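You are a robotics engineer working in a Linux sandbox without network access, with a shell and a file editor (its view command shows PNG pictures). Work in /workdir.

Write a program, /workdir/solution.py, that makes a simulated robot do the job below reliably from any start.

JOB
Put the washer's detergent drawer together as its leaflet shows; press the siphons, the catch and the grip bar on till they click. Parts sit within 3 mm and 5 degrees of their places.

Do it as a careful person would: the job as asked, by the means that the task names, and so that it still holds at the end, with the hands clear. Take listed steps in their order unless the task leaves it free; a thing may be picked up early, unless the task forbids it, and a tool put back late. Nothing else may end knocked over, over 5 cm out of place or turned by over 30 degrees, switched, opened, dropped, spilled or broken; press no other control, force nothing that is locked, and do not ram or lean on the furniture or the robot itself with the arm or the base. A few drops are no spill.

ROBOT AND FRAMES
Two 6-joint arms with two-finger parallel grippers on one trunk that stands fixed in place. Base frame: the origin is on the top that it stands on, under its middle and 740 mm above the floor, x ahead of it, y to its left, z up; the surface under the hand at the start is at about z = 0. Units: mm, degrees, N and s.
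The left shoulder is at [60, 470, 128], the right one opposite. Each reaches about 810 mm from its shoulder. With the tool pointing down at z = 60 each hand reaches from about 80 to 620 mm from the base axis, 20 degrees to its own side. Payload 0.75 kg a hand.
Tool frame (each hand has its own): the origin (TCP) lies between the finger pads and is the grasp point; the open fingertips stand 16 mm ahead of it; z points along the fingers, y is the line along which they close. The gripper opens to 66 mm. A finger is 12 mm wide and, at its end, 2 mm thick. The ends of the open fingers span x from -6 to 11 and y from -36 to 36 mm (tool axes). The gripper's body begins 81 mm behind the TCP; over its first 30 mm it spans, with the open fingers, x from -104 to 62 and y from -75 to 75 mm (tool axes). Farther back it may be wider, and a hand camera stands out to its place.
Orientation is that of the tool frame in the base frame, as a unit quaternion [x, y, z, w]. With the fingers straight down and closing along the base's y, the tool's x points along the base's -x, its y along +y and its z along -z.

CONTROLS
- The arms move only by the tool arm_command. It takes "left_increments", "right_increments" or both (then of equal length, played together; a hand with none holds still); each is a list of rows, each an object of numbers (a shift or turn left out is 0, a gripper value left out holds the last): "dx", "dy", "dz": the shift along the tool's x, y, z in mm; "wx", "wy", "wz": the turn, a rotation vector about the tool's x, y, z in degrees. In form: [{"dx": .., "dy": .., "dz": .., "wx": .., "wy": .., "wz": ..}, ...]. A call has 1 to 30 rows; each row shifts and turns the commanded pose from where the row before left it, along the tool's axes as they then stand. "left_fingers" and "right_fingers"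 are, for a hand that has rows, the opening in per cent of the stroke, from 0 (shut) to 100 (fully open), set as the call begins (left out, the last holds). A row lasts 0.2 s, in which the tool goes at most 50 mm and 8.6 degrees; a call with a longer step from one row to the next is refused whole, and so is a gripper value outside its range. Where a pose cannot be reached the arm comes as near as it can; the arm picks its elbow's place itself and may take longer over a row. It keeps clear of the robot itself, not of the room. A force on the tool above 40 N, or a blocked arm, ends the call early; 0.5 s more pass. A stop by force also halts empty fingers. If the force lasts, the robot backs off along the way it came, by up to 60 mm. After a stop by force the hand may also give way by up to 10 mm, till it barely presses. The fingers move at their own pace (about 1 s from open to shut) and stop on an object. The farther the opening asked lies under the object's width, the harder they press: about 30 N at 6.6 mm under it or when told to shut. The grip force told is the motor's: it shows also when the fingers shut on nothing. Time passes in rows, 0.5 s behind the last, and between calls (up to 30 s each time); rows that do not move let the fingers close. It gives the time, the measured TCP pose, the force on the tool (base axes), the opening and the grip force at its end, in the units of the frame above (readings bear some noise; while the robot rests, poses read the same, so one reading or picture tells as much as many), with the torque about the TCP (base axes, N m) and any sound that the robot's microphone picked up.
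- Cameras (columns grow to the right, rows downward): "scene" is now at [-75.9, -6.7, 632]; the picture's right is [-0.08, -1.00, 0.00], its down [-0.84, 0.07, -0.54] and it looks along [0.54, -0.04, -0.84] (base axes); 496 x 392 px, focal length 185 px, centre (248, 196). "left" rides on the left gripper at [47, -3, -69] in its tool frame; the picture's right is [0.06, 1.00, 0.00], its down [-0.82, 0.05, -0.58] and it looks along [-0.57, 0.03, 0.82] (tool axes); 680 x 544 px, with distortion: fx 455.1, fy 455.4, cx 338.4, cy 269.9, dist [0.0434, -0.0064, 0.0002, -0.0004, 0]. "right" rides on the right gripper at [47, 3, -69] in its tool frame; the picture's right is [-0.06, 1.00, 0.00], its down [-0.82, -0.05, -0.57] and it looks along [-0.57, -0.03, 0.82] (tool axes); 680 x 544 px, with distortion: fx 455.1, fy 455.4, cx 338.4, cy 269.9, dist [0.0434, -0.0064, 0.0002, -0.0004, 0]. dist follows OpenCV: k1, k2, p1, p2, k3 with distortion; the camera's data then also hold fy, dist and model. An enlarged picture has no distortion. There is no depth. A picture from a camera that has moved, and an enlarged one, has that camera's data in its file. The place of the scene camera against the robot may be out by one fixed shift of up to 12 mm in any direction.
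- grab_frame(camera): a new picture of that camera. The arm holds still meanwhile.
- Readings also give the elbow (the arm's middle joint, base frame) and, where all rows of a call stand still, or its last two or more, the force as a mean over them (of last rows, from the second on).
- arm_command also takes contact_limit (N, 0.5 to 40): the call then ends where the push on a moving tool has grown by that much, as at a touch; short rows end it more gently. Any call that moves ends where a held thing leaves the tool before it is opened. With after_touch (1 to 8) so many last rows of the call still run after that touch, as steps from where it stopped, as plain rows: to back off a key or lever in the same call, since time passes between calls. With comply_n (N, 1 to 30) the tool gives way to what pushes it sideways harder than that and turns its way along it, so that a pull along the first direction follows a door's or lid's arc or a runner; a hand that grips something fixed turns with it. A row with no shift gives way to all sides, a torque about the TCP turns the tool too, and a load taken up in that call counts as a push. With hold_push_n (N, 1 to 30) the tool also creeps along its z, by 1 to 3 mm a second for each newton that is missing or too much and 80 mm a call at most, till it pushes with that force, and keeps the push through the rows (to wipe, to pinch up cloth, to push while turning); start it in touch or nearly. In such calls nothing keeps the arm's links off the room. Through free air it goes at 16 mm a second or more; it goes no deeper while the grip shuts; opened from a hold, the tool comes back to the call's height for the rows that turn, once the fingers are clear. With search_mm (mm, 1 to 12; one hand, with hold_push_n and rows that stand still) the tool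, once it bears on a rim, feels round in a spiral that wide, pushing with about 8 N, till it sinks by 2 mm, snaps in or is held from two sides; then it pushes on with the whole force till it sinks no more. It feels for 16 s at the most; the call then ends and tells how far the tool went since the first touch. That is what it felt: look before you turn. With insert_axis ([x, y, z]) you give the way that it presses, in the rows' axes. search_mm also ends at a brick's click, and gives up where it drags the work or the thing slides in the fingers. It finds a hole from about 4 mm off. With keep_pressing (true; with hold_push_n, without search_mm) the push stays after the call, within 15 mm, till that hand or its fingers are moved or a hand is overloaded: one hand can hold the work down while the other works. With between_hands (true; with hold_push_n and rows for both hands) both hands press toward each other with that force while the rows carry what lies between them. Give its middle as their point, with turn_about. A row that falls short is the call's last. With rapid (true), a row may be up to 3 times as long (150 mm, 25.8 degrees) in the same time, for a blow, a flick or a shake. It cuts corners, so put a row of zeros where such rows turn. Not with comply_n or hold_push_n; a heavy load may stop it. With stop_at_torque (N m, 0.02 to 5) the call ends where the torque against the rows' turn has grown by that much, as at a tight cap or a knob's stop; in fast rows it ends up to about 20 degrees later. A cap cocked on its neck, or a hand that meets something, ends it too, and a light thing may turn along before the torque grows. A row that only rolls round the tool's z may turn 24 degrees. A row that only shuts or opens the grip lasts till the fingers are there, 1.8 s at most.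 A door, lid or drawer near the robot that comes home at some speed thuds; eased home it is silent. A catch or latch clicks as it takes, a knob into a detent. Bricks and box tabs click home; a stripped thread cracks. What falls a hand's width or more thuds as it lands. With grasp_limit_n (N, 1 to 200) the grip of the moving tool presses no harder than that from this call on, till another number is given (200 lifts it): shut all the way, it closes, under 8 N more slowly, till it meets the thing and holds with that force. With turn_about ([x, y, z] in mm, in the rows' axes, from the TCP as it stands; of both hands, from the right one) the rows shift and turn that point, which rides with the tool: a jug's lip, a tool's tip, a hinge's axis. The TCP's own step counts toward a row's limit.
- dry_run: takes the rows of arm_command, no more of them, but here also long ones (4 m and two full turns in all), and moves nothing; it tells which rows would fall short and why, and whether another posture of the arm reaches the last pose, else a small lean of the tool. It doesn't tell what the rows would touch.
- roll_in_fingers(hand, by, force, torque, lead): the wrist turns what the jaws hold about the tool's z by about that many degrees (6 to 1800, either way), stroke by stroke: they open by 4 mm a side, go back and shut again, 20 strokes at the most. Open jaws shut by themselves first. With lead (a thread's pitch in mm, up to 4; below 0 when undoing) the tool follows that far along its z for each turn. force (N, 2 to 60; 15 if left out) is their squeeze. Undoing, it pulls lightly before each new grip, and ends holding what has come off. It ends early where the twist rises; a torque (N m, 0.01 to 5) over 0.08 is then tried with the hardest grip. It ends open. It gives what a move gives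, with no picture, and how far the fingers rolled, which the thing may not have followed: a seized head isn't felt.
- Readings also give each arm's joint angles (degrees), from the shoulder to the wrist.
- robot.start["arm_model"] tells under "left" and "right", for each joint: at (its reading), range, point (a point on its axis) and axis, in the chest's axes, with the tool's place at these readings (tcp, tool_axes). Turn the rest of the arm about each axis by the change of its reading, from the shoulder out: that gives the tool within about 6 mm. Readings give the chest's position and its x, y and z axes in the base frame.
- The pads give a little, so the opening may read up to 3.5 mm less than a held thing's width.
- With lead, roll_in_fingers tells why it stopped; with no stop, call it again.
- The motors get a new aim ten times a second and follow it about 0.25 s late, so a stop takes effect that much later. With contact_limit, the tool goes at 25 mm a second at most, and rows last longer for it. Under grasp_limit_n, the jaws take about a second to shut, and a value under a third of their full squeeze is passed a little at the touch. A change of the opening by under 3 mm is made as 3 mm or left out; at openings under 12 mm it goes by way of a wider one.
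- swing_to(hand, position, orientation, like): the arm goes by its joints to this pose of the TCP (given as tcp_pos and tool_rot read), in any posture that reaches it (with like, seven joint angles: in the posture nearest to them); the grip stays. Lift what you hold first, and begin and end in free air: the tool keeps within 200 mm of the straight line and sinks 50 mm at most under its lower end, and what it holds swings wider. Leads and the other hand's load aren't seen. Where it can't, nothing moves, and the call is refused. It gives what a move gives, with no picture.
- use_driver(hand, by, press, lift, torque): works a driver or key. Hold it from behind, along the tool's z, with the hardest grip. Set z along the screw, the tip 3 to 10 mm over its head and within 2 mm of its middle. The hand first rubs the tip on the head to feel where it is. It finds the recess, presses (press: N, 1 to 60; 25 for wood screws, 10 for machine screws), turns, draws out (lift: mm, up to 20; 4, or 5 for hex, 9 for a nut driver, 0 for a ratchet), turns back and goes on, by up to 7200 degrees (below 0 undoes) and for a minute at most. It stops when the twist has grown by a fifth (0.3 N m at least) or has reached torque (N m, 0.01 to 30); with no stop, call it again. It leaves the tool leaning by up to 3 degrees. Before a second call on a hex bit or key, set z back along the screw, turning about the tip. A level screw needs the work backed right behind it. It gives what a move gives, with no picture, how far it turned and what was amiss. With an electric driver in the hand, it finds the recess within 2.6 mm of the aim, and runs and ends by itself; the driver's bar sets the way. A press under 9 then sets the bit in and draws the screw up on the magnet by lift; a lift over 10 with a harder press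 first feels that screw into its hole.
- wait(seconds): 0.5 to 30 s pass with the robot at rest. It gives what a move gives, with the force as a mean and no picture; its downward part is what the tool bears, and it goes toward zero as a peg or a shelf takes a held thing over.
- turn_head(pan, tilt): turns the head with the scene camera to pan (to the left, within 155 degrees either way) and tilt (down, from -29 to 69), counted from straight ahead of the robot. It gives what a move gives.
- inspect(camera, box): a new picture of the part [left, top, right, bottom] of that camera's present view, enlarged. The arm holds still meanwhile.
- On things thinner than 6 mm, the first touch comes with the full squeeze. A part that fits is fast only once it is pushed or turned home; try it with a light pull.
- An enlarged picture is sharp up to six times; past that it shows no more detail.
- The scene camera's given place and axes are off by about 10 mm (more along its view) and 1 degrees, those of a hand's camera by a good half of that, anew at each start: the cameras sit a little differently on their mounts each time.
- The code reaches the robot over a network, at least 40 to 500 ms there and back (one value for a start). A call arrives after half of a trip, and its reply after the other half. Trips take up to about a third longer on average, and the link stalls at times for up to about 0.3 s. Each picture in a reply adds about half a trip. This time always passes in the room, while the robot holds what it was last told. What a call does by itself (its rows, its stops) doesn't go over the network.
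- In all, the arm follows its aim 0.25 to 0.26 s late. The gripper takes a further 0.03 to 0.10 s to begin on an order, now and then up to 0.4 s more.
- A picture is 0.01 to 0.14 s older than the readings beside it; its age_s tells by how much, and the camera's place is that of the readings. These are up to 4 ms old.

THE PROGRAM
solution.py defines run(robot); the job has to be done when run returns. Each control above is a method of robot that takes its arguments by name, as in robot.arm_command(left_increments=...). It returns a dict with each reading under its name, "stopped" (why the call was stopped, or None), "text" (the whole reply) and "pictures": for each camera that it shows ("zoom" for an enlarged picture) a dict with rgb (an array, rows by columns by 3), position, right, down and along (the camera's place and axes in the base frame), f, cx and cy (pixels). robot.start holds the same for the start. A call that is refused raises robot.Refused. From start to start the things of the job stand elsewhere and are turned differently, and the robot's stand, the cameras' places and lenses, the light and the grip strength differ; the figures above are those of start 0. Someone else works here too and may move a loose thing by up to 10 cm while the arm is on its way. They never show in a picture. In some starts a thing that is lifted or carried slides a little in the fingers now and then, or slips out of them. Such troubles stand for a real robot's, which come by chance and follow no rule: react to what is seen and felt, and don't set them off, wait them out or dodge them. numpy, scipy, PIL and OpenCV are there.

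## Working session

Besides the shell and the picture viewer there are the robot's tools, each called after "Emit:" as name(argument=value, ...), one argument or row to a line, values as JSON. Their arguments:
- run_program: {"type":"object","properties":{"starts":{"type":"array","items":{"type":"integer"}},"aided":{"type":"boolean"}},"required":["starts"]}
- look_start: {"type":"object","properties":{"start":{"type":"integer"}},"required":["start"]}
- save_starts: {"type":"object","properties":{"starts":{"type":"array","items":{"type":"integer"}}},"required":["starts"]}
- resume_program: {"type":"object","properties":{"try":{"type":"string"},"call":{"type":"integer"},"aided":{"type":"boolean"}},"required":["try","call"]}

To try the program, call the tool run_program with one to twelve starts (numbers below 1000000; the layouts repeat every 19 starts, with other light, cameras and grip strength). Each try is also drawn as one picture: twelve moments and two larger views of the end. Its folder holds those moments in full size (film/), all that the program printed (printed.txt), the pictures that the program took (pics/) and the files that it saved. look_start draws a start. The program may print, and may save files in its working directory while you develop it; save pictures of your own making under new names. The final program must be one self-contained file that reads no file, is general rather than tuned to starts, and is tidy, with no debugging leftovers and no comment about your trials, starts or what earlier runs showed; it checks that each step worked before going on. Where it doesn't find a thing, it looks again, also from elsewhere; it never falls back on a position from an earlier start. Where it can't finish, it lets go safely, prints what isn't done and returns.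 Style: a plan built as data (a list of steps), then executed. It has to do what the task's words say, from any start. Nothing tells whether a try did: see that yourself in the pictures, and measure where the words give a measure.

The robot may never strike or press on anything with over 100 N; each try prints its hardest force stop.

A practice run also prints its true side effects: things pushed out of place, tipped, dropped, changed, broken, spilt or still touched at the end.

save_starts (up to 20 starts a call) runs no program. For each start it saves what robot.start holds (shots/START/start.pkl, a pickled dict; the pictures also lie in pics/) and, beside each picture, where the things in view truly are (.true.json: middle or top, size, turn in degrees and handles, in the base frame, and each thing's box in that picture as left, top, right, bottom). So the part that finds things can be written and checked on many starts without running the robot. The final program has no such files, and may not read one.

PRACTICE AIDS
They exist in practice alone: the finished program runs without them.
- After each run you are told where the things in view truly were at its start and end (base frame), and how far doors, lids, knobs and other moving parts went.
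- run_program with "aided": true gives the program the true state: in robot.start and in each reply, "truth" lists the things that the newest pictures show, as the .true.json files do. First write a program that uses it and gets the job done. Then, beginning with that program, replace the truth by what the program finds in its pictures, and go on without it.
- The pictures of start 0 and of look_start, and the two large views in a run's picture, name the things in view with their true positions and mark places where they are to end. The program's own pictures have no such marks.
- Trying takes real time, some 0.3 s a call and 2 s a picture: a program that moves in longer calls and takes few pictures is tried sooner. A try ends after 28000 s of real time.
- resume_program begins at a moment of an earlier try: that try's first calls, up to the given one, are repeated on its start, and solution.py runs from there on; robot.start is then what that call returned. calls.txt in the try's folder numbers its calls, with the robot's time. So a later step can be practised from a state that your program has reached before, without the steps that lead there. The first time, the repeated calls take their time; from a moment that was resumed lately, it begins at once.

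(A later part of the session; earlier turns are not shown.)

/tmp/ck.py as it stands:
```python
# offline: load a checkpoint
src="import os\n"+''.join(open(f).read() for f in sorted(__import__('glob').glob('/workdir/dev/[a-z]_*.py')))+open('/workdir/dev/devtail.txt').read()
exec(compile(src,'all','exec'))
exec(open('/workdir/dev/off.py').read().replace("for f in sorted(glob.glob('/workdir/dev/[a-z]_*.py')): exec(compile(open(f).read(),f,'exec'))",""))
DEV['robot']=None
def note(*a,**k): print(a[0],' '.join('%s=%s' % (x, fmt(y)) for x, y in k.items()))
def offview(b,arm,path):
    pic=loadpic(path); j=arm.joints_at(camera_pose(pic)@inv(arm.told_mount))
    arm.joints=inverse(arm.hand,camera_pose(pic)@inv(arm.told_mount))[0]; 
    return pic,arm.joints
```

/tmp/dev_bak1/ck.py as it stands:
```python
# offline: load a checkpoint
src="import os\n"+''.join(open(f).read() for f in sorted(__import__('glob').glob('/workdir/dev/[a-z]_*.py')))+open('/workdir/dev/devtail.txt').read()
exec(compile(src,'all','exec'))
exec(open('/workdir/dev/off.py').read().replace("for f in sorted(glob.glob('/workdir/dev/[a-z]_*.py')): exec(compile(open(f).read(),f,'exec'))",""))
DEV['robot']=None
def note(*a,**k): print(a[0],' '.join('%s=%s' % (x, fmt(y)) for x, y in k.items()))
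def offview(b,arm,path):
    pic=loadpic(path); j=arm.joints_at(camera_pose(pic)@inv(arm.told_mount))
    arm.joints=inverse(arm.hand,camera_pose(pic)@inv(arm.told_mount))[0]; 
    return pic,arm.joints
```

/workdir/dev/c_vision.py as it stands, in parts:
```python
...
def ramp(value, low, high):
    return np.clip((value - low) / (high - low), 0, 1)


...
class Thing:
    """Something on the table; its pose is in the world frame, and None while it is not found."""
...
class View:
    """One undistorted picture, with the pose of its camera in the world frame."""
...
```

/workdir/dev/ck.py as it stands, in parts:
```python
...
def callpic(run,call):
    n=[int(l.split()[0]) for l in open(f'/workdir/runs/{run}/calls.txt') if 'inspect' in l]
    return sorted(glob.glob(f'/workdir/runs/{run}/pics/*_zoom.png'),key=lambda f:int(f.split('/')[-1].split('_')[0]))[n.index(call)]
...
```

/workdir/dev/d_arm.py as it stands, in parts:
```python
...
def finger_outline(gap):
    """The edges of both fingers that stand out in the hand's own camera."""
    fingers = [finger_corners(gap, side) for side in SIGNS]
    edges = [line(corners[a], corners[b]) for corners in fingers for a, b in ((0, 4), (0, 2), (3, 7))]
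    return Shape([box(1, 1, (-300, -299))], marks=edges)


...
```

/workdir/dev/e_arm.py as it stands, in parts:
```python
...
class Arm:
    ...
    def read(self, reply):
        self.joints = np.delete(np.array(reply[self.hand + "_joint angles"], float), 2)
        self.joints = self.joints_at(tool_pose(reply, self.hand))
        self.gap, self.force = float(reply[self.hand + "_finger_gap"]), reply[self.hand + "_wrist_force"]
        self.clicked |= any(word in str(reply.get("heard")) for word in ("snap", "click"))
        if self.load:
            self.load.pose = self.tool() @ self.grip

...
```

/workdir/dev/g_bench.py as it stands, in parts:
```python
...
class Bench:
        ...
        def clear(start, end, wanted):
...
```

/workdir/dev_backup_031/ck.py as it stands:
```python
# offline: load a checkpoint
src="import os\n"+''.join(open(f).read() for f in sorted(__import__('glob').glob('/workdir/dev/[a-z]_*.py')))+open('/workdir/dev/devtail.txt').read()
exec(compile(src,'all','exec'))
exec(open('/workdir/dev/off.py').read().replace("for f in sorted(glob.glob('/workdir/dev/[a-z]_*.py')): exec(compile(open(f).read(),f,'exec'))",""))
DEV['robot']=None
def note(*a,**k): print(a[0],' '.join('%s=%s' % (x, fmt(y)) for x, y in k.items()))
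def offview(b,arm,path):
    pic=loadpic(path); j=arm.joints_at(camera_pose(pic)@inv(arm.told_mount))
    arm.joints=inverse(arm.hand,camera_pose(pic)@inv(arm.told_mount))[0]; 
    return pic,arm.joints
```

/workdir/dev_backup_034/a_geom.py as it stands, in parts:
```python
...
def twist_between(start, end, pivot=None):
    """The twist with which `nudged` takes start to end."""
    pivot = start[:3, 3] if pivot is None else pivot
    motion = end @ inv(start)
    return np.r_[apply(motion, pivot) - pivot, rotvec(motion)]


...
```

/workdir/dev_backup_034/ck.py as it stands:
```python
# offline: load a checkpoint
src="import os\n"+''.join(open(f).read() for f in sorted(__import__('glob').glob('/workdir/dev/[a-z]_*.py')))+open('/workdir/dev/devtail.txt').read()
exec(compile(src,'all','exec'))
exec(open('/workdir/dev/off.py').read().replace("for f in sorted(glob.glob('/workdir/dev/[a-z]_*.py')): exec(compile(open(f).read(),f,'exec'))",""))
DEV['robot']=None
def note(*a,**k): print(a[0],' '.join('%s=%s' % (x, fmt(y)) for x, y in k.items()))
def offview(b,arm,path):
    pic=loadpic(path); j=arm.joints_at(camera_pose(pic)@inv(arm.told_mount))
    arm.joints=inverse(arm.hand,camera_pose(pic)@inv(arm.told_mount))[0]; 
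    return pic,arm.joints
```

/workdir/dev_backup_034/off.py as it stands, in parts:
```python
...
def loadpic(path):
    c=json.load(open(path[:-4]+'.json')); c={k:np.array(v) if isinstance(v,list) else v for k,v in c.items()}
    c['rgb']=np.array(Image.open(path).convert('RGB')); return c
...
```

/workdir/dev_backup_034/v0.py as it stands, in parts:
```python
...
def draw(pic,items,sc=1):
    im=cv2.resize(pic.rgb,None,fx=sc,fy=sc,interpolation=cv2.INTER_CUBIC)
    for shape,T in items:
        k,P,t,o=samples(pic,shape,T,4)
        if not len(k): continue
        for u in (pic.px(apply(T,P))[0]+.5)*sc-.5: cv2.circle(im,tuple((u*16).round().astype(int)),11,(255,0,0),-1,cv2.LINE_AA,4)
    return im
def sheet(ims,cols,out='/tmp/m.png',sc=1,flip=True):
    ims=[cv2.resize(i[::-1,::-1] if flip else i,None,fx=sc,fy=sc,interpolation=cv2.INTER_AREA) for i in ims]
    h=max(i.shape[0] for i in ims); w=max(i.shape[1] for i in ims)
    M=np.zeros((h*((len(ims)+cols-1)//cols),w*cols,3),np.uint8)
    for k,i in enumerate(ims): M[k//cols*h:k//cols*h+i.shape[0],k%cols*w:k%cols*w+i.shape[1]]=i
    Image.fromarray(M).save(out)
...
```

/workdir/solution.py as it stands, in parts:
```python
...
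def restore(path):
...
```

View /tmp/m.png

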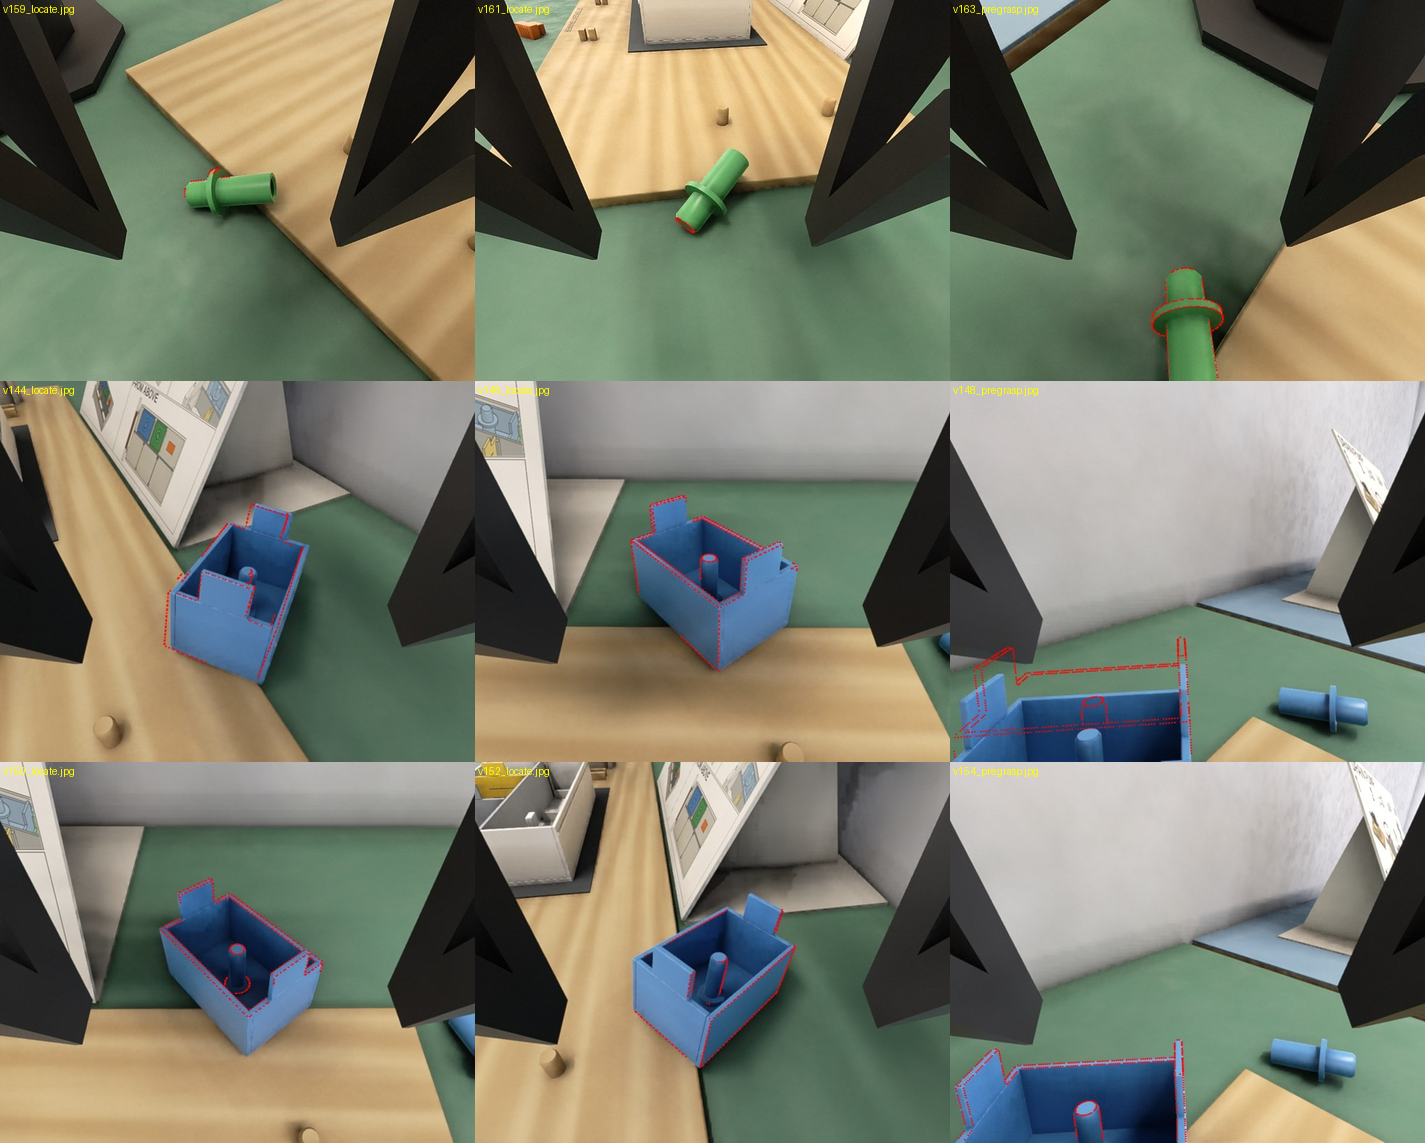

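```bash
cd /workdir; cat > /tmp/t.py <<'E'
exec(open('/workdir/dev/ck.py').read())
for run in sorted(glob.glob('/workdir/runs/03[45]_start*')):
    b=restore(run+'/ck_survey.pkl')
    for a in b.arms:
        print(run[-2:],a.hand[0],'f %.0f'%a.lens['f'],a.lens['rgb'].shape[:2],'told',a.told_mount[:3,3].round(1),a.told_mount[:3,2].round(2),'corr',twist_between(a.told_mount,a.mount).round(1),'err',a.errors[:6].round(1),a.errors[12:].round(1))
E
python3 /tmp/t.py; grep "fix\|bearings" runs/035_start52/dev.txt | head -20 | cut -c1-150
```

```text
22 l f 455 (544, 680) told [ 46.8  -3.2 -69.6] [-0.57  0.03  0.82] corr [-6.5  5.2  8.5 -0.2 -0.5 -0.2] err [ 0.   0.   0.   0.  -0.1  3.7] [ 0.2  0.5  0.7  0.2  0.7 -0.1]
22 r f 455 (544, 680) told [ 47.7   2.7 -69.3] [-0.57 -0.03  0.82] corr [ 1.5 -4.   4.2  0.2 -0.8  0.3] err [-0.1 -0.   0.1  0.9 -1.  -0.3] [ 0.6 -0.1 -0.1 -0.   0.7 -0. ]
23 l f 455 (544, 680) told [ 47.3  -2.5 -69.4] [-0.57  0.04  0.82] corr [-2.3 -2.3  5.6  0.2 -0.1 -0. ] err [ 0.3  0.7 -0.4 -1.  -1.7 -1.9] [-0.1  0.6 -0.7 -0.   0.4  0.1]
23 r f 455 (544, 680) told [ 46.1   2.5 -69.4] [-0.57 -0.03  0.82] corr [-3.4  1.4 -0.2  0.6 -0.5 -0.5] err [-0.5 -0.2 -0.5  0.9 -0.6  4.3] [-1.1  0.1 -0.3 -0.1  0.8  0.2]
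25 l f 455 (544, 680) told [ 47.6  -3.1 -69.6] [-0.57  0.03  0.82] corr [-0.   3.8  4.2  0.2 -0.5 -0.5] err [ 0.1  1.1 -0.1  0.5 -3.2  0.5] [ 1.   0.1  0.   0.2  0.4 -0. ]
25 r f 455 (544, 680) told [ 47.3   3.6 -69.6] [-0.57 -0.03  0.82] corr [ 0.2 -4.5  5.9 -0.3 -0.6  0.3] err [-0.3  0.5 -0.1  0.1  0.2  0.1] [ 0.6  0.6  0.1 -0.2  0.6  0. ]
27 l f 455 (544, 680) told [ 46.6  -2.6 -69.6] [-0.57  0.03  0.82] corr [ 3.6  2.  -2.7 -0.1 -0.5 -0.6] err [-0.1  0.5  0.2  0.5  0.  -2.7] [0.4 0.6 0.1 0.3 0.6 0.1]
27 r f 455 (544, 680) told [ 46.9   2.  -69.1] [-0.57 -0.03  0.82] corr [ 5.4  0.7 -0.8  0.1 -0.5  0.9] err [ 0.3 -0.4  0.1 -2.3 -0.4  4.5] [ 0.  -0.9  0.5  0.1  0.5  0.2]
34 l f 455 (544, 680) told [ 46.9  -3.4 -69.9] [-0.58  0.03  0.82] corr [ 0.9  1.4 -4.2  0.2 -0.4 -0.5] err [ 0.1 -0.1 -0.1  1.2  0.7 -3.9] [ 0.1 -0.4 -0.2  0.2  0.4  0.2]
34 r f 455 (544, 680) told [ 47.8   3.  -69.6] [-0.57 -0.04  0.82] corr [ 2.1 -7.9 -0.7  0.   0.2  0.1] err [ 0.   0.4 -0.6  1.7 -1.4 -1.8] [ 0.9  0.1  0.1 -0.2  0.6 -0.1]
37 l f 455 (544, 680) told [ 47.1  -2.3 -69.5] [-0.57  0.03  0.82] corr [-1.  -1.9 -0.4 -0.7 -0.9  0.4] err [-0.   0.7 -0.3  0.4 -1.1 -1.3] [0.5 0.7 0.  0.1 0.5 0.1]
37 r f 455 (544, 680) told [ 46.4   2.5 -69.4] [-0.57 -0.03  0.82] corr [-3.7  2.3 15.8 -0.2 -0.9  0.1] err [-0.4  0.3  0.1 -4.3  0.3  2.5] [-0.6 -0.7  0.8 -0.   0.6  0.1]
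45 l f 455 (544, 680) told [ 47.6  -3.  -69.4] [-0.57  0.04  0.82] corr [-5.1  3.5  6.5 -0.2 -0.6  0.2] err [ 0.2  0.2  0.2  0.3 -1.8 -2.7] [ 0.8  0.2 -0.2  0.2  0.6  0.1]
45 r f 455 (544, 680) told [ 47.    3.3 -69.2] [-0.57 -0.03  0.82] corr [  6.1  -0.9 -10.4  -0.5  -0.6   0.5] err [ 0.9 -0.1  0.1 -4.3 -2.2  1.5] [ 0.3  0.5  0.3 -0.3  0.6  0. ]
46 l f 455 (544, 680) told [ 47.4  -2.7 -69.5] [-0.57  0.03  0.82] corr [ 3.7 -6.2  3.5 -0.2 -0.1 -0.4] err [-0.3  0.5  0.1  0.6  0.1 -2.8] [ 1.   0.4  0.2 -0.   0.5  0.1]
46 r f 455 (544, 680) told [ 46.7   3.6 -69.2] [-0.58 -0.03  0.82] corr [ 0.5  1.8  3.4  0.4 -0.5  1.9] err [ 0.  -0.4 -0.  -2.3 -0.3  2.7] [ 2.4 -2.3 -1.8 -0.6  0.3  0.1]
47 l f 455 (544, 680) told [ 47.4  -2.2 -69.6] [-0.57  0.04  0.82] corr [ 5.4 -0.9  3.9 -0.4 -0.5 -0. ] err [-0.  -0.1  0.3 -1.8  0.  -0.6] [ 0.6  0.8  0.2 -0.1  0.5  0. ]
47 r f 455 (544, 680) told [ 45.9   2.8 -69.6] [-0.57 -0.03  0.82] corr [ 6.2 -8.3  6.8  0.2 -1.   0.5] err [-0.5 -0.4  0.3  4.2 -2.   1.4] [-0.5  0.   0.3 -0.2  0.4  0. ]
48 l f 455 (544, 680) told [ 47.6  -3.  -69.7] [-0.57  0.04  0.82] corr [-3.  -3.2  1.4  0.7 -0.5 -0. ] err [-0.3  0.7 -0.1  1.9  0.1 -1.6] [ 1.  -0.1 -0.   0.1  0.6  0.1]
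48 r f 455 (544, 680) told [ 47.4   3.5 -69.3] [-0.58 -0.03  0.82] corr [ 5.1 -8.8  0.5 -0.1 -0.5 -0.5] err [ 0.2  0.5 -0.2 -2.3  0.  -2.4] [ 0.9  0.2  0.4 -0.4  0.2 -0.1]
49 l f 455 (544, 680) told [ 46.7  -2.8 -69.5] [-0.58  0.03  0.82] corr [-2.6 -3.9  8.7 -0.1 -0.4  0.3] err [-0.1  0.4 -0.2  1.8 -1.3 -1.6] [0.1 0.3 0.  0.1 0.5 0.1]
49 r f 455 (544, 680) told [ 47.1   2.1 -69.3] [-0.57 -0.04  0.82] corr [ 1.   0.6 -3.8 -0.1 -0.4 -0.2] err [-0.1 -0.6 -0.3  1.6 -1.2  2. ] [ 0.2 -0.6  0.2 -0.1  0.6  0.1]
50 l f 455 (544, 680) told [ 46.7  -2.7 -69.5] [-0.57  0.03  0.82] corr [-3.4 -0.9  6.3 -0.8 -0.9 -0.1] err [-0.2  0.6 -0.1  4.3 -2.3 -8.1] [ 0.2  0.5 -0.3  0.1  0.5  0.3]
50 r f 455 (544, 680) told [ 47.4   2.1 -69.2] [-0.57 -0.03  0.82] corr [-2.8  2.9 -3.7 -0.1 -0.5 -0.1] err [-0.2  0.4 -0.1  1.7  0.9  5.4] [ 0.5 -0.5 -0.1  0.1  0.8  0.2]
51 l f 455 (544, 680) told [ 47.6  -2.2 -69.7] [-0.57  0.03  0.82] corr [ 8.1 -9.9 -7.4 -0.3  0.1  0.2] err [-0.5  0.6  0.3  1.7  2.1 -1.4] [0.9 0.7 0.1 0.1 0.4 0.1]
51 r f 455 (544, 680) told [ 46.    3.  -69.7] [-0.57 -0.03  0.82] corr [ 1.1  2.8  2.6 -0.  -0.8  0.6] err [ 1.   0.4  0.3 -7.4 -0.6  1.2] [-0.8 -0.1  0.6 -0.   0.5  0. ]
52 l f 455 (544, 680) told [ 47.1  -3.4 -69.6] [-0.57  0.04  0.82] corr [-3.3 -2.   0.1  0.1 -0.4  0. ] err [-0.  -0.4  0.3  0.6  1.1  8.1] [-0.3  0.5 -0.1 -0.1  0.3 -0.3]
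52 r f 455 (544, 680) told [ 47.8   2.6 -69.3] [-0.57 -0.03  0.82] corr [0. 0. 0. 0. 0. 0.] err [ 0.9  1.1  0.2 -1.  -0.9 -0.7] [-10.4  -0.9   3.2  -0.    0.7   0.1]
53 l f 455 (544, 680) told [ 47.6  -3.3 -69.3] [-0.57  0.04  0.82] corr [-0.9 -3.   2.9 -0.5 -0.6 -0.4] err [-0.1  0.2 -0.2  1.3  0.6 -3.9] [ 0.8 -0.1  0.1 -0.   0.5  0.2]
53 r f 455 (544, 680) told [ 47.    3.1 -69.2] [-0.57 -0.03  0.82] corr [ 2.9 -7.2 -8.7  0.8 -0.6  0.3] err [-0.1  0.5 -0.6  1.6 -1.3 -1.8] [ 0.4  0.4  0.2 -0.3  0.6 -0.1]
54 l f 455 (544, 680) told [ 47.8  -2.6 -69.9] [-0.58  0.03  0.82] corr [ 0.9 -3.  -0.9  0.4 -0.7 -0.5] err [-0.2 -0.   0.1  0.9  1.   1.3] [ 0.8  0.4  0.3  0.1  0.4 -0. ]
54 r f 455 (544, 680) told [ 46.9   3.6 -69.6] [-0.57 -0.03  0.82] corr [ 1.6  3.1  4.3  0.7 -0.5 -0.2] err [ 0.2  0.2  0.3 -1.6  1.2 -2.3] [ 0.5  0.8  0.1 -0.1  0.5 -0.1]
55 l f 455 (544, 680) told [ 47.6  -2.6 -69.5] [-0.57  0.03  0.82] corr [-4.1 -0.9  0.3 -0.6 -0.7 -0.5] err [-0.5  0.7 -0.4  4.2 -0.9  1.5] [ 1.1  0.3 -0.  -0.   0.6 -0.1]
55 r f 455 (544, 680) told [ 46.4   3.3 -69.3] [-0.57 -0.03  0.82] corr [ 3.5 -3.1  0.7  0.4 -0.7  0.2] err [ 0.6  0.5  0.5 -7.   1.3 -2.8] [-0.1  0.2  0.4 -0.3  0.5 -0.1]
56 l f 455 (544, 680) told [ 46.7  -3.3 -70.1] [-0.57  0.04  0.82] corr [ 2.3  1.  -1.3  0.1 -0.7 -0.4] err [ 0.   0.6 -0.3  0.4 -1.1 -1.4] [0.4 0.  0.1 0.1 0.6 0.1]
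56 r f 455 (544, 680) told [ 48.    2.2 -69.4] [-0.57 -0.03  0.82] corr [-1.3 10.2  2.6 -0.3 -0.7  0.1] err [ 0.5  1.1 -0.  -4.5  0.2  2.7] [ 1.4 -0.5  0.7  0.   0.6  0.1]
[9 18s] v001_bearings score=0.51 stand=[-372.0 -31.4] shift=[-12.0 34.9 4.44]
[11 24s] v002_bearings score=0.72 stand=[-372.0 -31.4] shift=[-3.46 25.6 6.4]
[19 45s] v003_fix score=0.83 off=[-9.6 4.45 5.4 1.05 1.88 8.9]
[19 45s] v004_fix score=0.75 off=[-7.5 -2.05 6.3 0.22 0.45 0.12]
[19 45s] v005_fix score=0.79 off=[-3.04 1.36 -0.69 0.37 -0.63 -0.03]
[19 45s] v006_fix score=0.87 off=[-1.75 0.32 -4.29 0.45 -0.45 0.09]
[21 50s] v007_fix score=0.89 off=[2.80 -0.03 0.21 -0.31 -0.14 0.02]
[23 56s] v009_fix score=0.91 off=[1.98 0.36 0.46 -0.07 -0.06 0.05]
[25 62s] v011_fix score=0.81 off=[0.92 4.55 -0.92 -0.65 -0.06 0.03]
[27 69s] v013_fix score=0.86 off=[-0.26 -0.67 0.62 0.21 -0.07 0.04]
[36 93s] v015_fix score=0.83 off=[-2.58 18.9 -22.4 -0.79 -0.38 0.44]
[36 93s] v016_fix score=0.78 off=[5.5 -10.2 2.38 0.58 0.27 0.24]
[36 93s] v017_fix score=0.82 off=[-6.6 11.6 0.30 -0.24 -0.04 -0.02]
[36 93s] v018_fix score=0.83 off=[-0.32 -2.56 -0.40 -0.04 -0.13 0.08]
[38 99s] v019_fix score=0.80 off=[3.13 -3.22 0.38 0.08 -0.29 0.06]
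[40 107s] v021_fix score=0.76 off=[-1.07 1.16 1.43 -0.04 -0.14 0.03]
[42 115s] v023_fix score=0.75 off=[-1.81 -2.28 -0.58 0.29 -0.40 0.04]
[44 123s] v025_fix score=0.84 off=[-0.90 -2.70 0.63 -0.32 0.37 -0.18]
[47 133s] v027_fix score=0.72 off=[-1.80 0.86 -1.32 0.05 -0.19 -0.05]
[49 138s] v029_fix score=0.90 off=[-1.06 0.25 -0.11 0.08 -0.05 -0.07]
```

```bash
cd /workdir; cat > /tmp/t.py <<'E'
exec(open('/workdir/dev/ck.py').read())
import re
S={}
for run in sorted(glob.glob('/workdir/runs/03[45]_start*')):
    r=run.split('/')[-1]; b=restore(run+'/ck_survey.pkl'); L=pickle.load(open(run+'/log.pkl','rb'))
    txt=open(run+'/dev.txt').read(); nb=len(re.findall('_bearings',txt))
    calls=[e for e in L if e[1]=='inspect'][nb:]
    for a in b.arms:
        c=[e[0] for e in calls if e[2]['camera']==a.hand][:4]
        gap=[x for x in L if x[0]<c[-1] and 'left_tcp_pos' in x[3]][-1][3][a.hand+'_finger_gap']
        S[r[-2:]+a.hand[0]]=dict(pics=[loadpic(callpic(r,n)) for n in c],told=a.told_mount,mount=a.mount,gap=gap,seat=a.errors[12:])
pickle.dump(S,open('/workdir/dev/mounts.pkl','wb'))
ims=[]
for k in ('52r','46r','37r'):
    st=np.array([p['rgb'] for p in S[k]['pics']],np.float32)
    mean=st.mean(0)*110/st.mean(); clear=150*ramp(st.max(0).max(2,keepdims=True)/st.mean(),.6,.8)*np.ones(3)
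    chroma=(st.max(3)-st.min(3)).max(0)[...,None]*np.ones(3)*4
    v=View(dict(S[k]['pics'][0],rgb=mean.clip(0,255).astype(np.uint8)),S[k]['mount'],[],np.ones(3))
    ims+=[draw(v,[Thing('',finger_outline(S[k]['gap']),pose=np.eye(4))]),clear.astype(np.uint8),chroma.clip(0,255).astype(np.uint8)]
sheet(ims,3,sc=.7)
E
python3 /tmp/t.py
```

```text
(no output)
```

View /tmp/m.png

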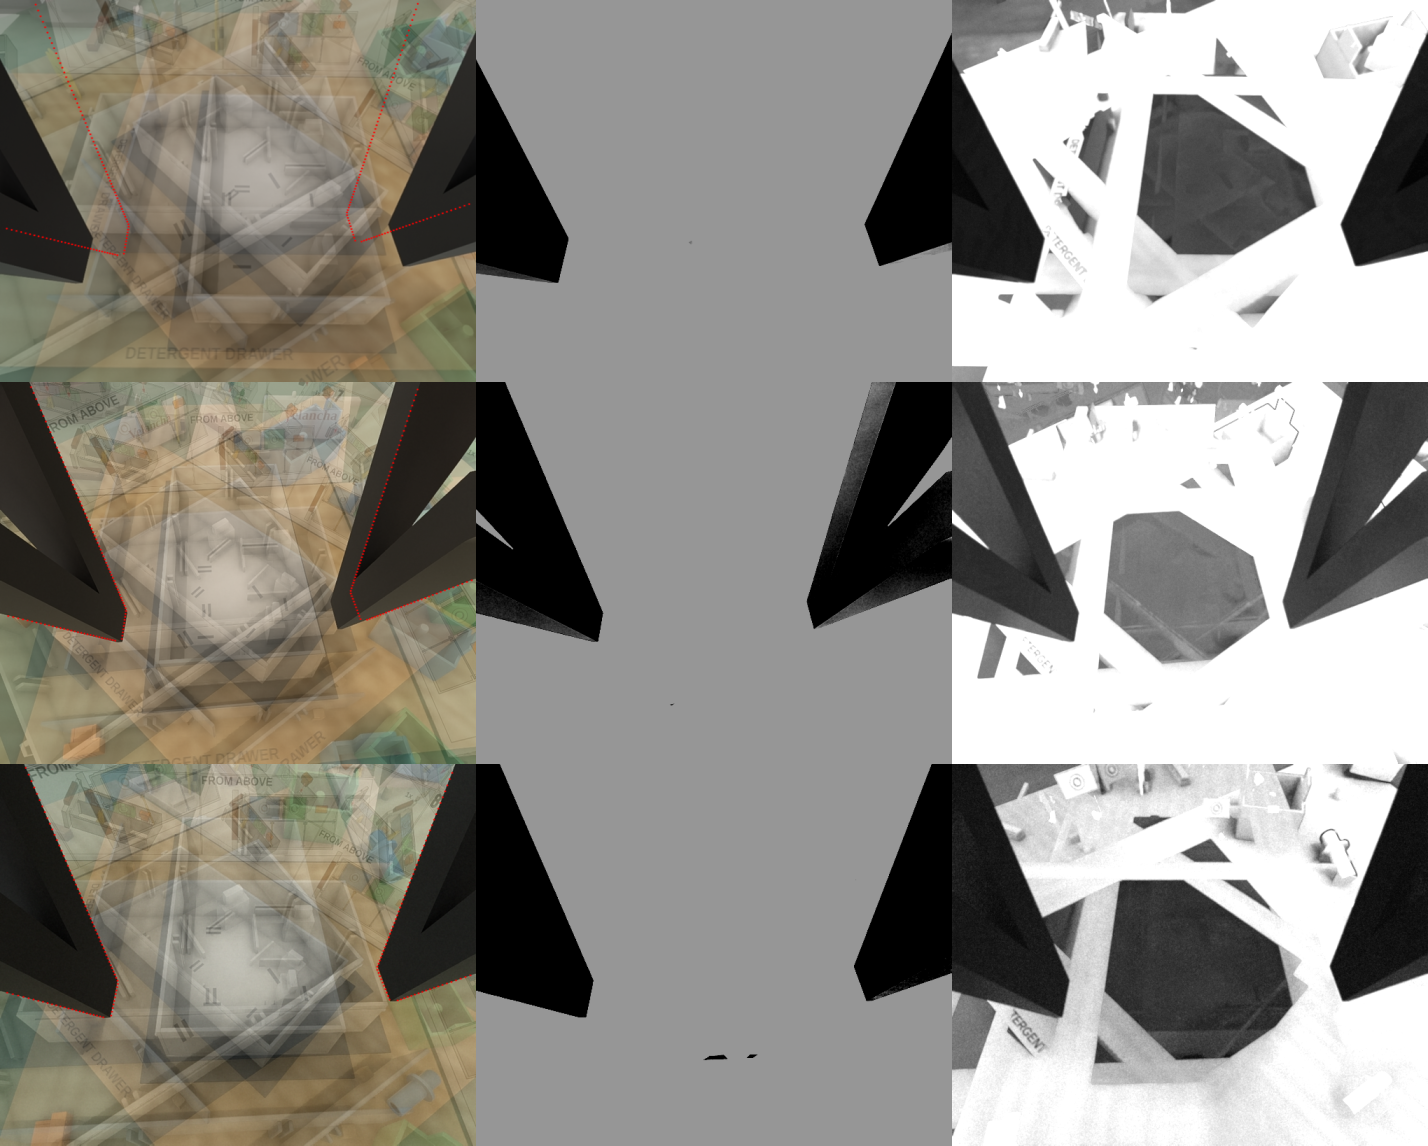

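```bash
cd /workdir && wc -l dev/[a-z]_*.py && cat dev/a_geom.py dev/b_models.py
```

```text
   270 dev/a_geom.py
    75 dev/b_models.py
   330 dev/c_vision.py
   108 dev/d_arm.py
   256 dev/e_arm.py
   218 dev/f_parts.py
   398 dev/g_bench.py
   149 dev/h_grasp.py
   316 dev/i_hands.py
   101 dev/j_plan.py
  2221 total
"""Puts the washer's detergent drawer together, in the order of its leaflet.

Every part has a small model made of boxes and cylinders. The hand cameras fit these models to the
edges in their pictures; one hand carries a part while the other watches it from the side, and the
part is steered into its place on the drawer body by what both cameras measure.
Units are mm, degrees and N. Poses are 4 x 4 matrices.
"""
import itertools
from contextlib import suppress
from dataclasses import dataclass, field
from functools import cache, cached_property

import cv2
import numpy as np
from scipy.spatial import ConvexHull
from scipy.spatial.distance import cdist
from scipy.spatial.transform import Rotation

# ---------------------------------------------------------------- poses

X, Y, UP = np.eye(3)


def rot(vector):
    return cv2.Rodrigues(np.radians(np.asarray(vector, float)))[0]


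def rot_x(angle):
    return rot([angle, 0, 0])


def rot_y(angle):
    return rot([0, angle, 0])


def rot_z(angle):
    return rot([0, 0, angle])


def rotvec(pose):
    return np.degrees(Rotation.from_matrix(pose[:3, :3]).as_rotvec())


def frame(point=(0, 0, 0), axes=None):
    pose = np.eye(4)
    pose[:3, 3] = point
    if axes is not None:
        pose[:3, :3] = axes
    return pose


def inv(pose):
    return frame(-pose[:3, :3].T @ pose[:3, 3], pose[:3, :3].T)


def apply(pose, points):
    return np.asarray(points, float) @ pose[:3, :3].T + pose[:3, 3]


def unit(vector):
    vector = np.asarray(vector, float)
    return vector / (np.linalg.norm(vector, axis=-1, keepdims=True) + 1e-12)


def norm(vector):
    return float(np.linalg.norm(vector))


def shifted(pose, shift):
    return frame(shift) @ pose


def nudged(pose, twist, pivot=None):
    """The pose shifted by twist[:3] and turned by twist[3:] about a pivot (its origin if none)."""
    pivot = pose[:3, 3] if pivot is None else pivot
    turn = rot(twist[3:])
    return frame(turn @ (pose[:3, 3] - pivot) + pivot + twist[:3], turn @ pose[:3, :3])


def twist_between(start, end, pivot=None):
    """The twist with which `nudged` takes start to end."""
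    pivot = start[:3, 3] if pivot is None else pivot
    motion = end @ inv(start)
    return np.r_[apply(motion, pivot) - pivot, rotvec(motion)]


def blend(start, end, share):
    return nudged(start, share * twist_between(start, end))


def angle_between(first, second):
    return float(np.degrees(np.arccos(np.clip(unit(first) @ unit(second), -1, 1))))


# ---------------------------------------------------------------- shapes

def box(x, y, z, bevel=0.0):
    """A box between the given (low, high) pairs; a single number is a width about zero."""
    spans = [(-s / 2, s / 2) if np.isscalar(s) else (min(s), max(s)) for s in (x, y, z)]
    return [s[0] for s in spans] + [s[1] for s in spans] + [bevel]


def rod(radius, z, x=0.0, y=0.0, chamfer=0.0):
    """An upright cylinder, with a chamfer round its top."""
    return [x, y, radius, z[0], z[1], chamfer]


def ring(radius, z, x=0.0, y=0.0, spacing=0.8):
    """Points and tangents of a level circle."""
    angles = np.linspace(0, 2 * np.pi, 4 * int(2 + np.pi * radius / spacing / 2), endpoint=False)
    out = np.stack([np.cos(angles), np.sin(angles), 0 * angles], 1)
    return out * radius + [x, y, z], np.cross(UP, out)


def line(start, end):
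    """Points and tangents of a straight edge."""
    shares = spread(0, 1, 1 / norm(end - start))
    return start + shares[:, None] * (end - start), np.tile(unit(end - start), (len(shares), 1))


def outline(x, y, z):
    """The edges of a level rectangle."""
    corners = np.array([[x[0], y[0], z], [x[1], y[0], z], [x[1], y[1], z], [x[0], y[1], z]], float)
    return [line(start, end) for start, end in zip(corners, np.roll(corners, -1, 0))]


def spread(low, high, spacing):
    count = max(1, int(round((high - low) / spacing)))
    return low + (np.arange(count) + 0.5) * (high - low) / count


class Shape:
    """A union of boxes and upright cylinders, with the edges that a camera can see on it."""

    def __init__(self, boxes=(), rods=(), marks=(), spacing=1.0):
        self.boxes = np.array(boxes, float).reshape(-1, 7)
        self.rods = np.array(rods, float).reshape(-1, 6)
        self.marks = marks
        self.spacing = spacing
        corners = [np.array(list(itertools.product(*zip(b[:3], b[3:6])))) for b in self.boxes]
        corners += [np.concatenate([ring(r, z, x, y, r / 2)[0] for z in (low, high)])
                    for x, y, r, low, high, _ in self.rods]
        self.splits = np.cumsum([len(hull) for hull in corners])[:-1]
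        self.corners = np.concatenate(corners)
        self.low, self.high = self.corners.min(0), self.corners.max(0)
        self.middle = (self.low + self.high) / 2
        self.radius = norm(self.high - self.middle)
        self.bounds = self if len(corners) == 1 else Shape([[*self.low, *self.high, 0]])
        self.creases = None

    def distance(self, points):
        """Signed distance of points from the surface."""
        best = np.full(len(points), np.inf)
        if len(self.boxes):
            over = np.maximum(self.boxes[:, :3] - points[:, None], points[:, None] - self.boxes[:, 3:6])
            outside = np.sqrt((np.maximum(over, 0) ** 2).sum(2))
            best = (outside + np.minimum(over.max(2), 0)).min(1)
        for x, y, radius, low, high, _ in self.rods:
            side = np.hypot(points[:, 0] - x, points[:, 1] - y) - radius
            end = np.maximum(low - points[:, 2], points[:, 2] - high)
            gap = np.hypot(np.maximum(side, 0), np.maximum(end, 0)) + np.minimum(np.maximum(side, end), 0)
            best = np.minimum(best, gap)
        return best

    def hides(self, points, eye, margin=-0.05):
        """Which points are hidden from the eye by this shape, grown by a margin."""
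        rays = (points - eye).astype(np.float32)
        rays[np.abs(rays) < 1e-6] = 1e-6
        hidden = np.zeros(len(points), bool)
        if len(self.boxes):
            enter, leave = np.float32(0), np.float32(1)
            for axis in range(3):
                step = 1 / rays[:, axis]
                low = np.outer((self.boxes[:, axis] - margin - eye[axis]).astype(np.float32), step)
                high = np.outer((self.boxes[:, axis + 3] + margin - eye[axis]).astype(np.float32), step)
                enter = np.maximum(enter, np.minimum(low, high))
                leave = np.minimum(leave, np.maximum(low, high))
            hidden |= (enter < leave).any(0)
        rays = rays.astype(float)
        for x, y, radius, low, high, chamfer in self.rods:
            offset = eye[:2] - [x, y]
            square, along = (rays[:, :2] ** 2).sum(1), rays[:, :2] @ offset
            root = np.sqrt(np.maximum(along ** 2 - square * (offset @ offset - (radius + margin) ** 2), 0))
            ends = np.outer([low - margin - eye[2], high - chamfer + margin - eye[2]], 1 / rays[:, 2])
            enter = np.maximum(np.maximum((-along - root) / square, ends.min(0)), 0)
            hidden |= enter < np.minimum(np.minimum((-along + root) / square, ends.max(0)), 1)
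        return hidden

    def raw_creases(self):
        """Rows of point, tangent, the two face normals and the bevel, along all edges of the solids."""
        rows = []

        def add(points, tangents, first, second, bevel):
            parts = [np.broadcast_to(part, points.shape) for part in (points, tangents, first, second)]
            rows.append(np.concatenate(parts + [np.full((len(points), 1), bevel)], 1))

        axes = np.eye(3)
        for b in self.boxes:
            for axis, one, two in itertools.product(range(3), (0, 1), (0, 1)):
                i, j = (axis + 1) % 3, (axis + 2) % 3
                steps = spread(b[axis] + b[6], b[axis + 3] - b[6], self.spacing)
                points = np.outer(steps, axes[axis]) + axes[i] * b[i + 3 * one] + axes[j] * b[j + 3 * two]
                add(points, axes[axis], axes[i] * (2 * one - 1), axes[j] * (2 * two - 1), b[6])
        for x, y, radius, low, high, chamfer in self.rods:
            for size, height, side in ((radius, low, -1), (radius - chamfer, high, 1)):
                points, tangents = ring(size, height, x, y)
                out = np.cross(tangents, UP)
                add(points, tangents, unit(out + UP) if chamfer and side > 0 else out, side * UP, 0)
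        return np.concatenate(rows)

    def free_creases(self, rows):
        """Which of these lie on an outer edge of the whole shape."""
        points, first, second = rows[:, :3], rows[:, 6:9], rows[:, 9:12]
        probes = (first + second, first - second, second - first)
        free = np.all([self.distance(points + 0.1 * probe) > 0 for probe in probes], 0)
        return free | (np.abs((first * second).sum(1)) > 0.5)

    def edges(self, eye):
        """Points, tangents and outward normals (zero off the outline) of the edges that face the eye."""
        if self.creases is None:
            rows = self.raw_creases()
            self.creases = rows[self.free_creases(rows)]
        points, tangents, first, second = np.split(self.creases[:, :12], 4, 1)
        sight = unit(eye - points)
        facing = np.stack([(first * sight).sum(1), (second * sight).sum(1)])
        rim = facing.min(0) < 0.03
        out = unit(np.cross(tangents, sight))
        out *= np.sign((out * (first + second)).sum(1))[:, None]
        rounding = np.where(rim[:, None], out, unit(first + second)) - first - second
        keep = facing.max(0) > 0
        found = [(points[keep], (rounding * self.creases[:, 12:])[keep], tangents[keep], (out * rim[:, None])[keep])]
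        for x, y, radius, low, high, chamfer in self.rods:
            offset = eye[:2] - [x, y]
            if norm(offset) > 1.5 * radius:
                heights = np.outer(spread(low, high - chamfer, 0.8), UP)
                for side in (-1, 1):
                    angle = np.arctan2(offset[1], offset[0]) + side * np.arccos(radius / norm(offset))
                    out = np.array([np.cos(angle), np.sin(angle), 0]) + 0 * heights
                    found.append((heights + [x, y, 0] + radius * out, 0 * out, UP + 0 * out, out))
        found += [(points, 0 * points, tangents, 0 * points) for points, tangents in self.marks]
        return [np.concatenate(part) for part in zip(*found)]

    @cache
    def skin(self, spacing):
        """Points spread over the surface."""
        points = []
        for b in self.boxes:
            steps = [np.linspace(b[i], b[i + 3], 2 + int((b[i + 3] - b[i]) / spacing)) for i in range(3)]
            grid = np.stack(np.meshgrid(*steps), -1).reshape(-1, 3)
            points.append(grid[((grid == b[:3]) | (grid == b[3:6])).any(1)])
        for x, y, radius, low, high, _ in self.rods:
            heights = np.linspace(low, high, 2 + int((high - low) / spacing))
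            points += [ring(radius, z, x, y, spacing)[0] for z in heights]
        return np.concatenate(points)


class Screen:
    """A convex piece of the robot, in a camera's frame, that hides what lies behind it."""

    def __init__(self, corners, margin):
        planes = np.unique(ConvexHull(corners).equations.round(5), axis=0)
        self.normals, self.limits = planes[:, :3], margin - planes[:, 3]

    def hides(self, points):
        rates = points @ self.normals.T
        shares = self.limits / np.where(np.abs(rates) < 1e-9, 1e-9, rates)
        enter = np.where(rates < 0, shares, 0).max(1, initial=0)
        return enter < np.where(rates >= 0, shares, 1).min(1, initial=1)


# ---------------------------------------------------------------- the parts
# A part's z points up and its x and y lie along the body's once it is fitted.

SIGNS = (-1, 1)
BOARD_TOP, MAT_TOP = 9.0, 11.0
BOARD_X, BOARD_Y = (-178, 158), (-400, 420)
RACKS = {"long divider": (-134.5, 0), "liquid flap": (-70, 310), "short divider": (-130, 310)}


def body_shape():
    """The drawer body: x across it, y along it toward the front panel, z up from its underside."""
    boxes = [box(132, 260, (0.5, 4), 0.6)]
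    for side in SIGNS:
        boxes += [box((62.9 * side, 66 * side), 260, (4, 52), 0.6),
                  box(125.8, (126.9 * side, 130 * side), (4, 52), 0.6),
                  box((38 * side, 42 * side), (130, 134), (0.5, 50), 0.9),
                  box((38 * side, 47.9 * side), (134, 137), (0.5, 50), 0.9)]
        boxes += [box((5 + 1.95 * way, 5 + 5.05 * way), (120.7 * side, 126.9 * side), (4, 48), 0.9) for way in SIGNS]
        boxes += [box((-62.9, -56.7), (y + 1.95 * side, y + 5.05 * side), (4, 48), 0.9) for y in (-45, 45)]
    boxes += [box((14, 56), (y - 1.5, y + 1.5), (4, 16), 0.9) for y in (110, 26, 20, -44)]
    boxes += [box((28, 42), (-97, -73), (4, 36), 0.9), box((32, 38), (-93, -77), (36, 48), 0.9)]
    strokes = [edge for y in (-84.8, -3.2, 3.2) for edge in outline((-37.5, -22), (y - 1.6, y + 1.6), 4.2)]
    return Shape(boxes, marks=strokes)


def board_shape():
    """The board with its mat, racks and pegs, from the table's top under the middle of the drawer."""
    boxes = [box(BOARD_X, BOARD_Y, (0, BOARD_TOP), 1.0), box(170, (-150, 175), (BOARD_TOP, MAT_TOP), 0.3)]
    for side, end in itertools.product(SIGNS, SIGNS):
        for (x, y), half in zip(RACKS.values(), (95, 20, 20)):
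            boxes.append(box((x + 2 * side, x + 10 * side), (y + end * half - 5, y + end * half + 5), (9, 23), 0.8))
    boxes += [box((45, 75), (241.5 + 8 * side, 241.5 + 16 * side), (9, 21), 0.8) for side in SIGNS]
    return Shape(boxes, [rod(4.4, (9, 23), x, -325, 1.0) for x in (-5, 85)], spacing=2.0)


def long_divider_shape():
    ribs = [box((-7.6, -1.5), (y + 1.95 * side, y + 5.05 * side), (0, 44), 0.9) for y in (-45, 45) for side in SIGNS]
    return Shape([box(3, 253, (0, 48), 0.6)] + ribs)


def plate_shape():
    return Shape([box(65.1, 3, (0, 48), 0.6), box(24, 3, (48, 62), 0.6)], spacing=0.7)


def cup_shape(length):
    boxes, half = [box(54, length, (0, 3), 0.6)], length / 2
    for side in SIGNS:
        end = ((half - 3) * side, half * side)
        boxes += [box((24 * side, 27 * side), length, (3, 42), 0.6), box(48, end, (3, 42), 0.6),
                  box(24, end, (42, 60), 0.6)]
    return Shape(boxes, [rod(8, (3, 6)), rod(5, (6, 38), chamfer=0.9)])


def siphon_shape():
    return Shape(rods=[rod(8.5, (0, 32)), rod(14, (32, 35)), rod(8, (35, 53), chamfer=1.6)],
                 marks=[ring(5.3, -0.01)], spacing=0.8)


def catch_shape():
    return Shape([box(13, 23, (0, 13), 0.7), box(18, 32, (13, 24.3), 0.7)],
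                 marks=outline((-3.7, 3.7), (-8.5, 8.5), -0.01), spacing=0.5)


def panel_shape():
    boxes = [box(152, 14, (0, 66), 2.5)]
    for side in SIGNS:
        boxes += [box((48.5 * side, 52 * side), (-11, -7), (0, 50), 0.6),
                  box((42.5 * side, 52 * side), (-14, -11), (0, 50), 0.6)]
    return Shape(boxes, [rod(3, (66, 74), 30 * side, 0, 1.0) for side in SIGNS])


def bar_shape():
    marks = outline((-45.01, 45.01), (-8.01, 8.01), 9.2) + [ring(3.4, -0.01, 30 * side) for side in SIGNS]
    return Shape([box(90, 16, (0, 9), 0.1), box(90, 16, (9, 15), 1.6)], marks=marks, spacing=0.7)
```

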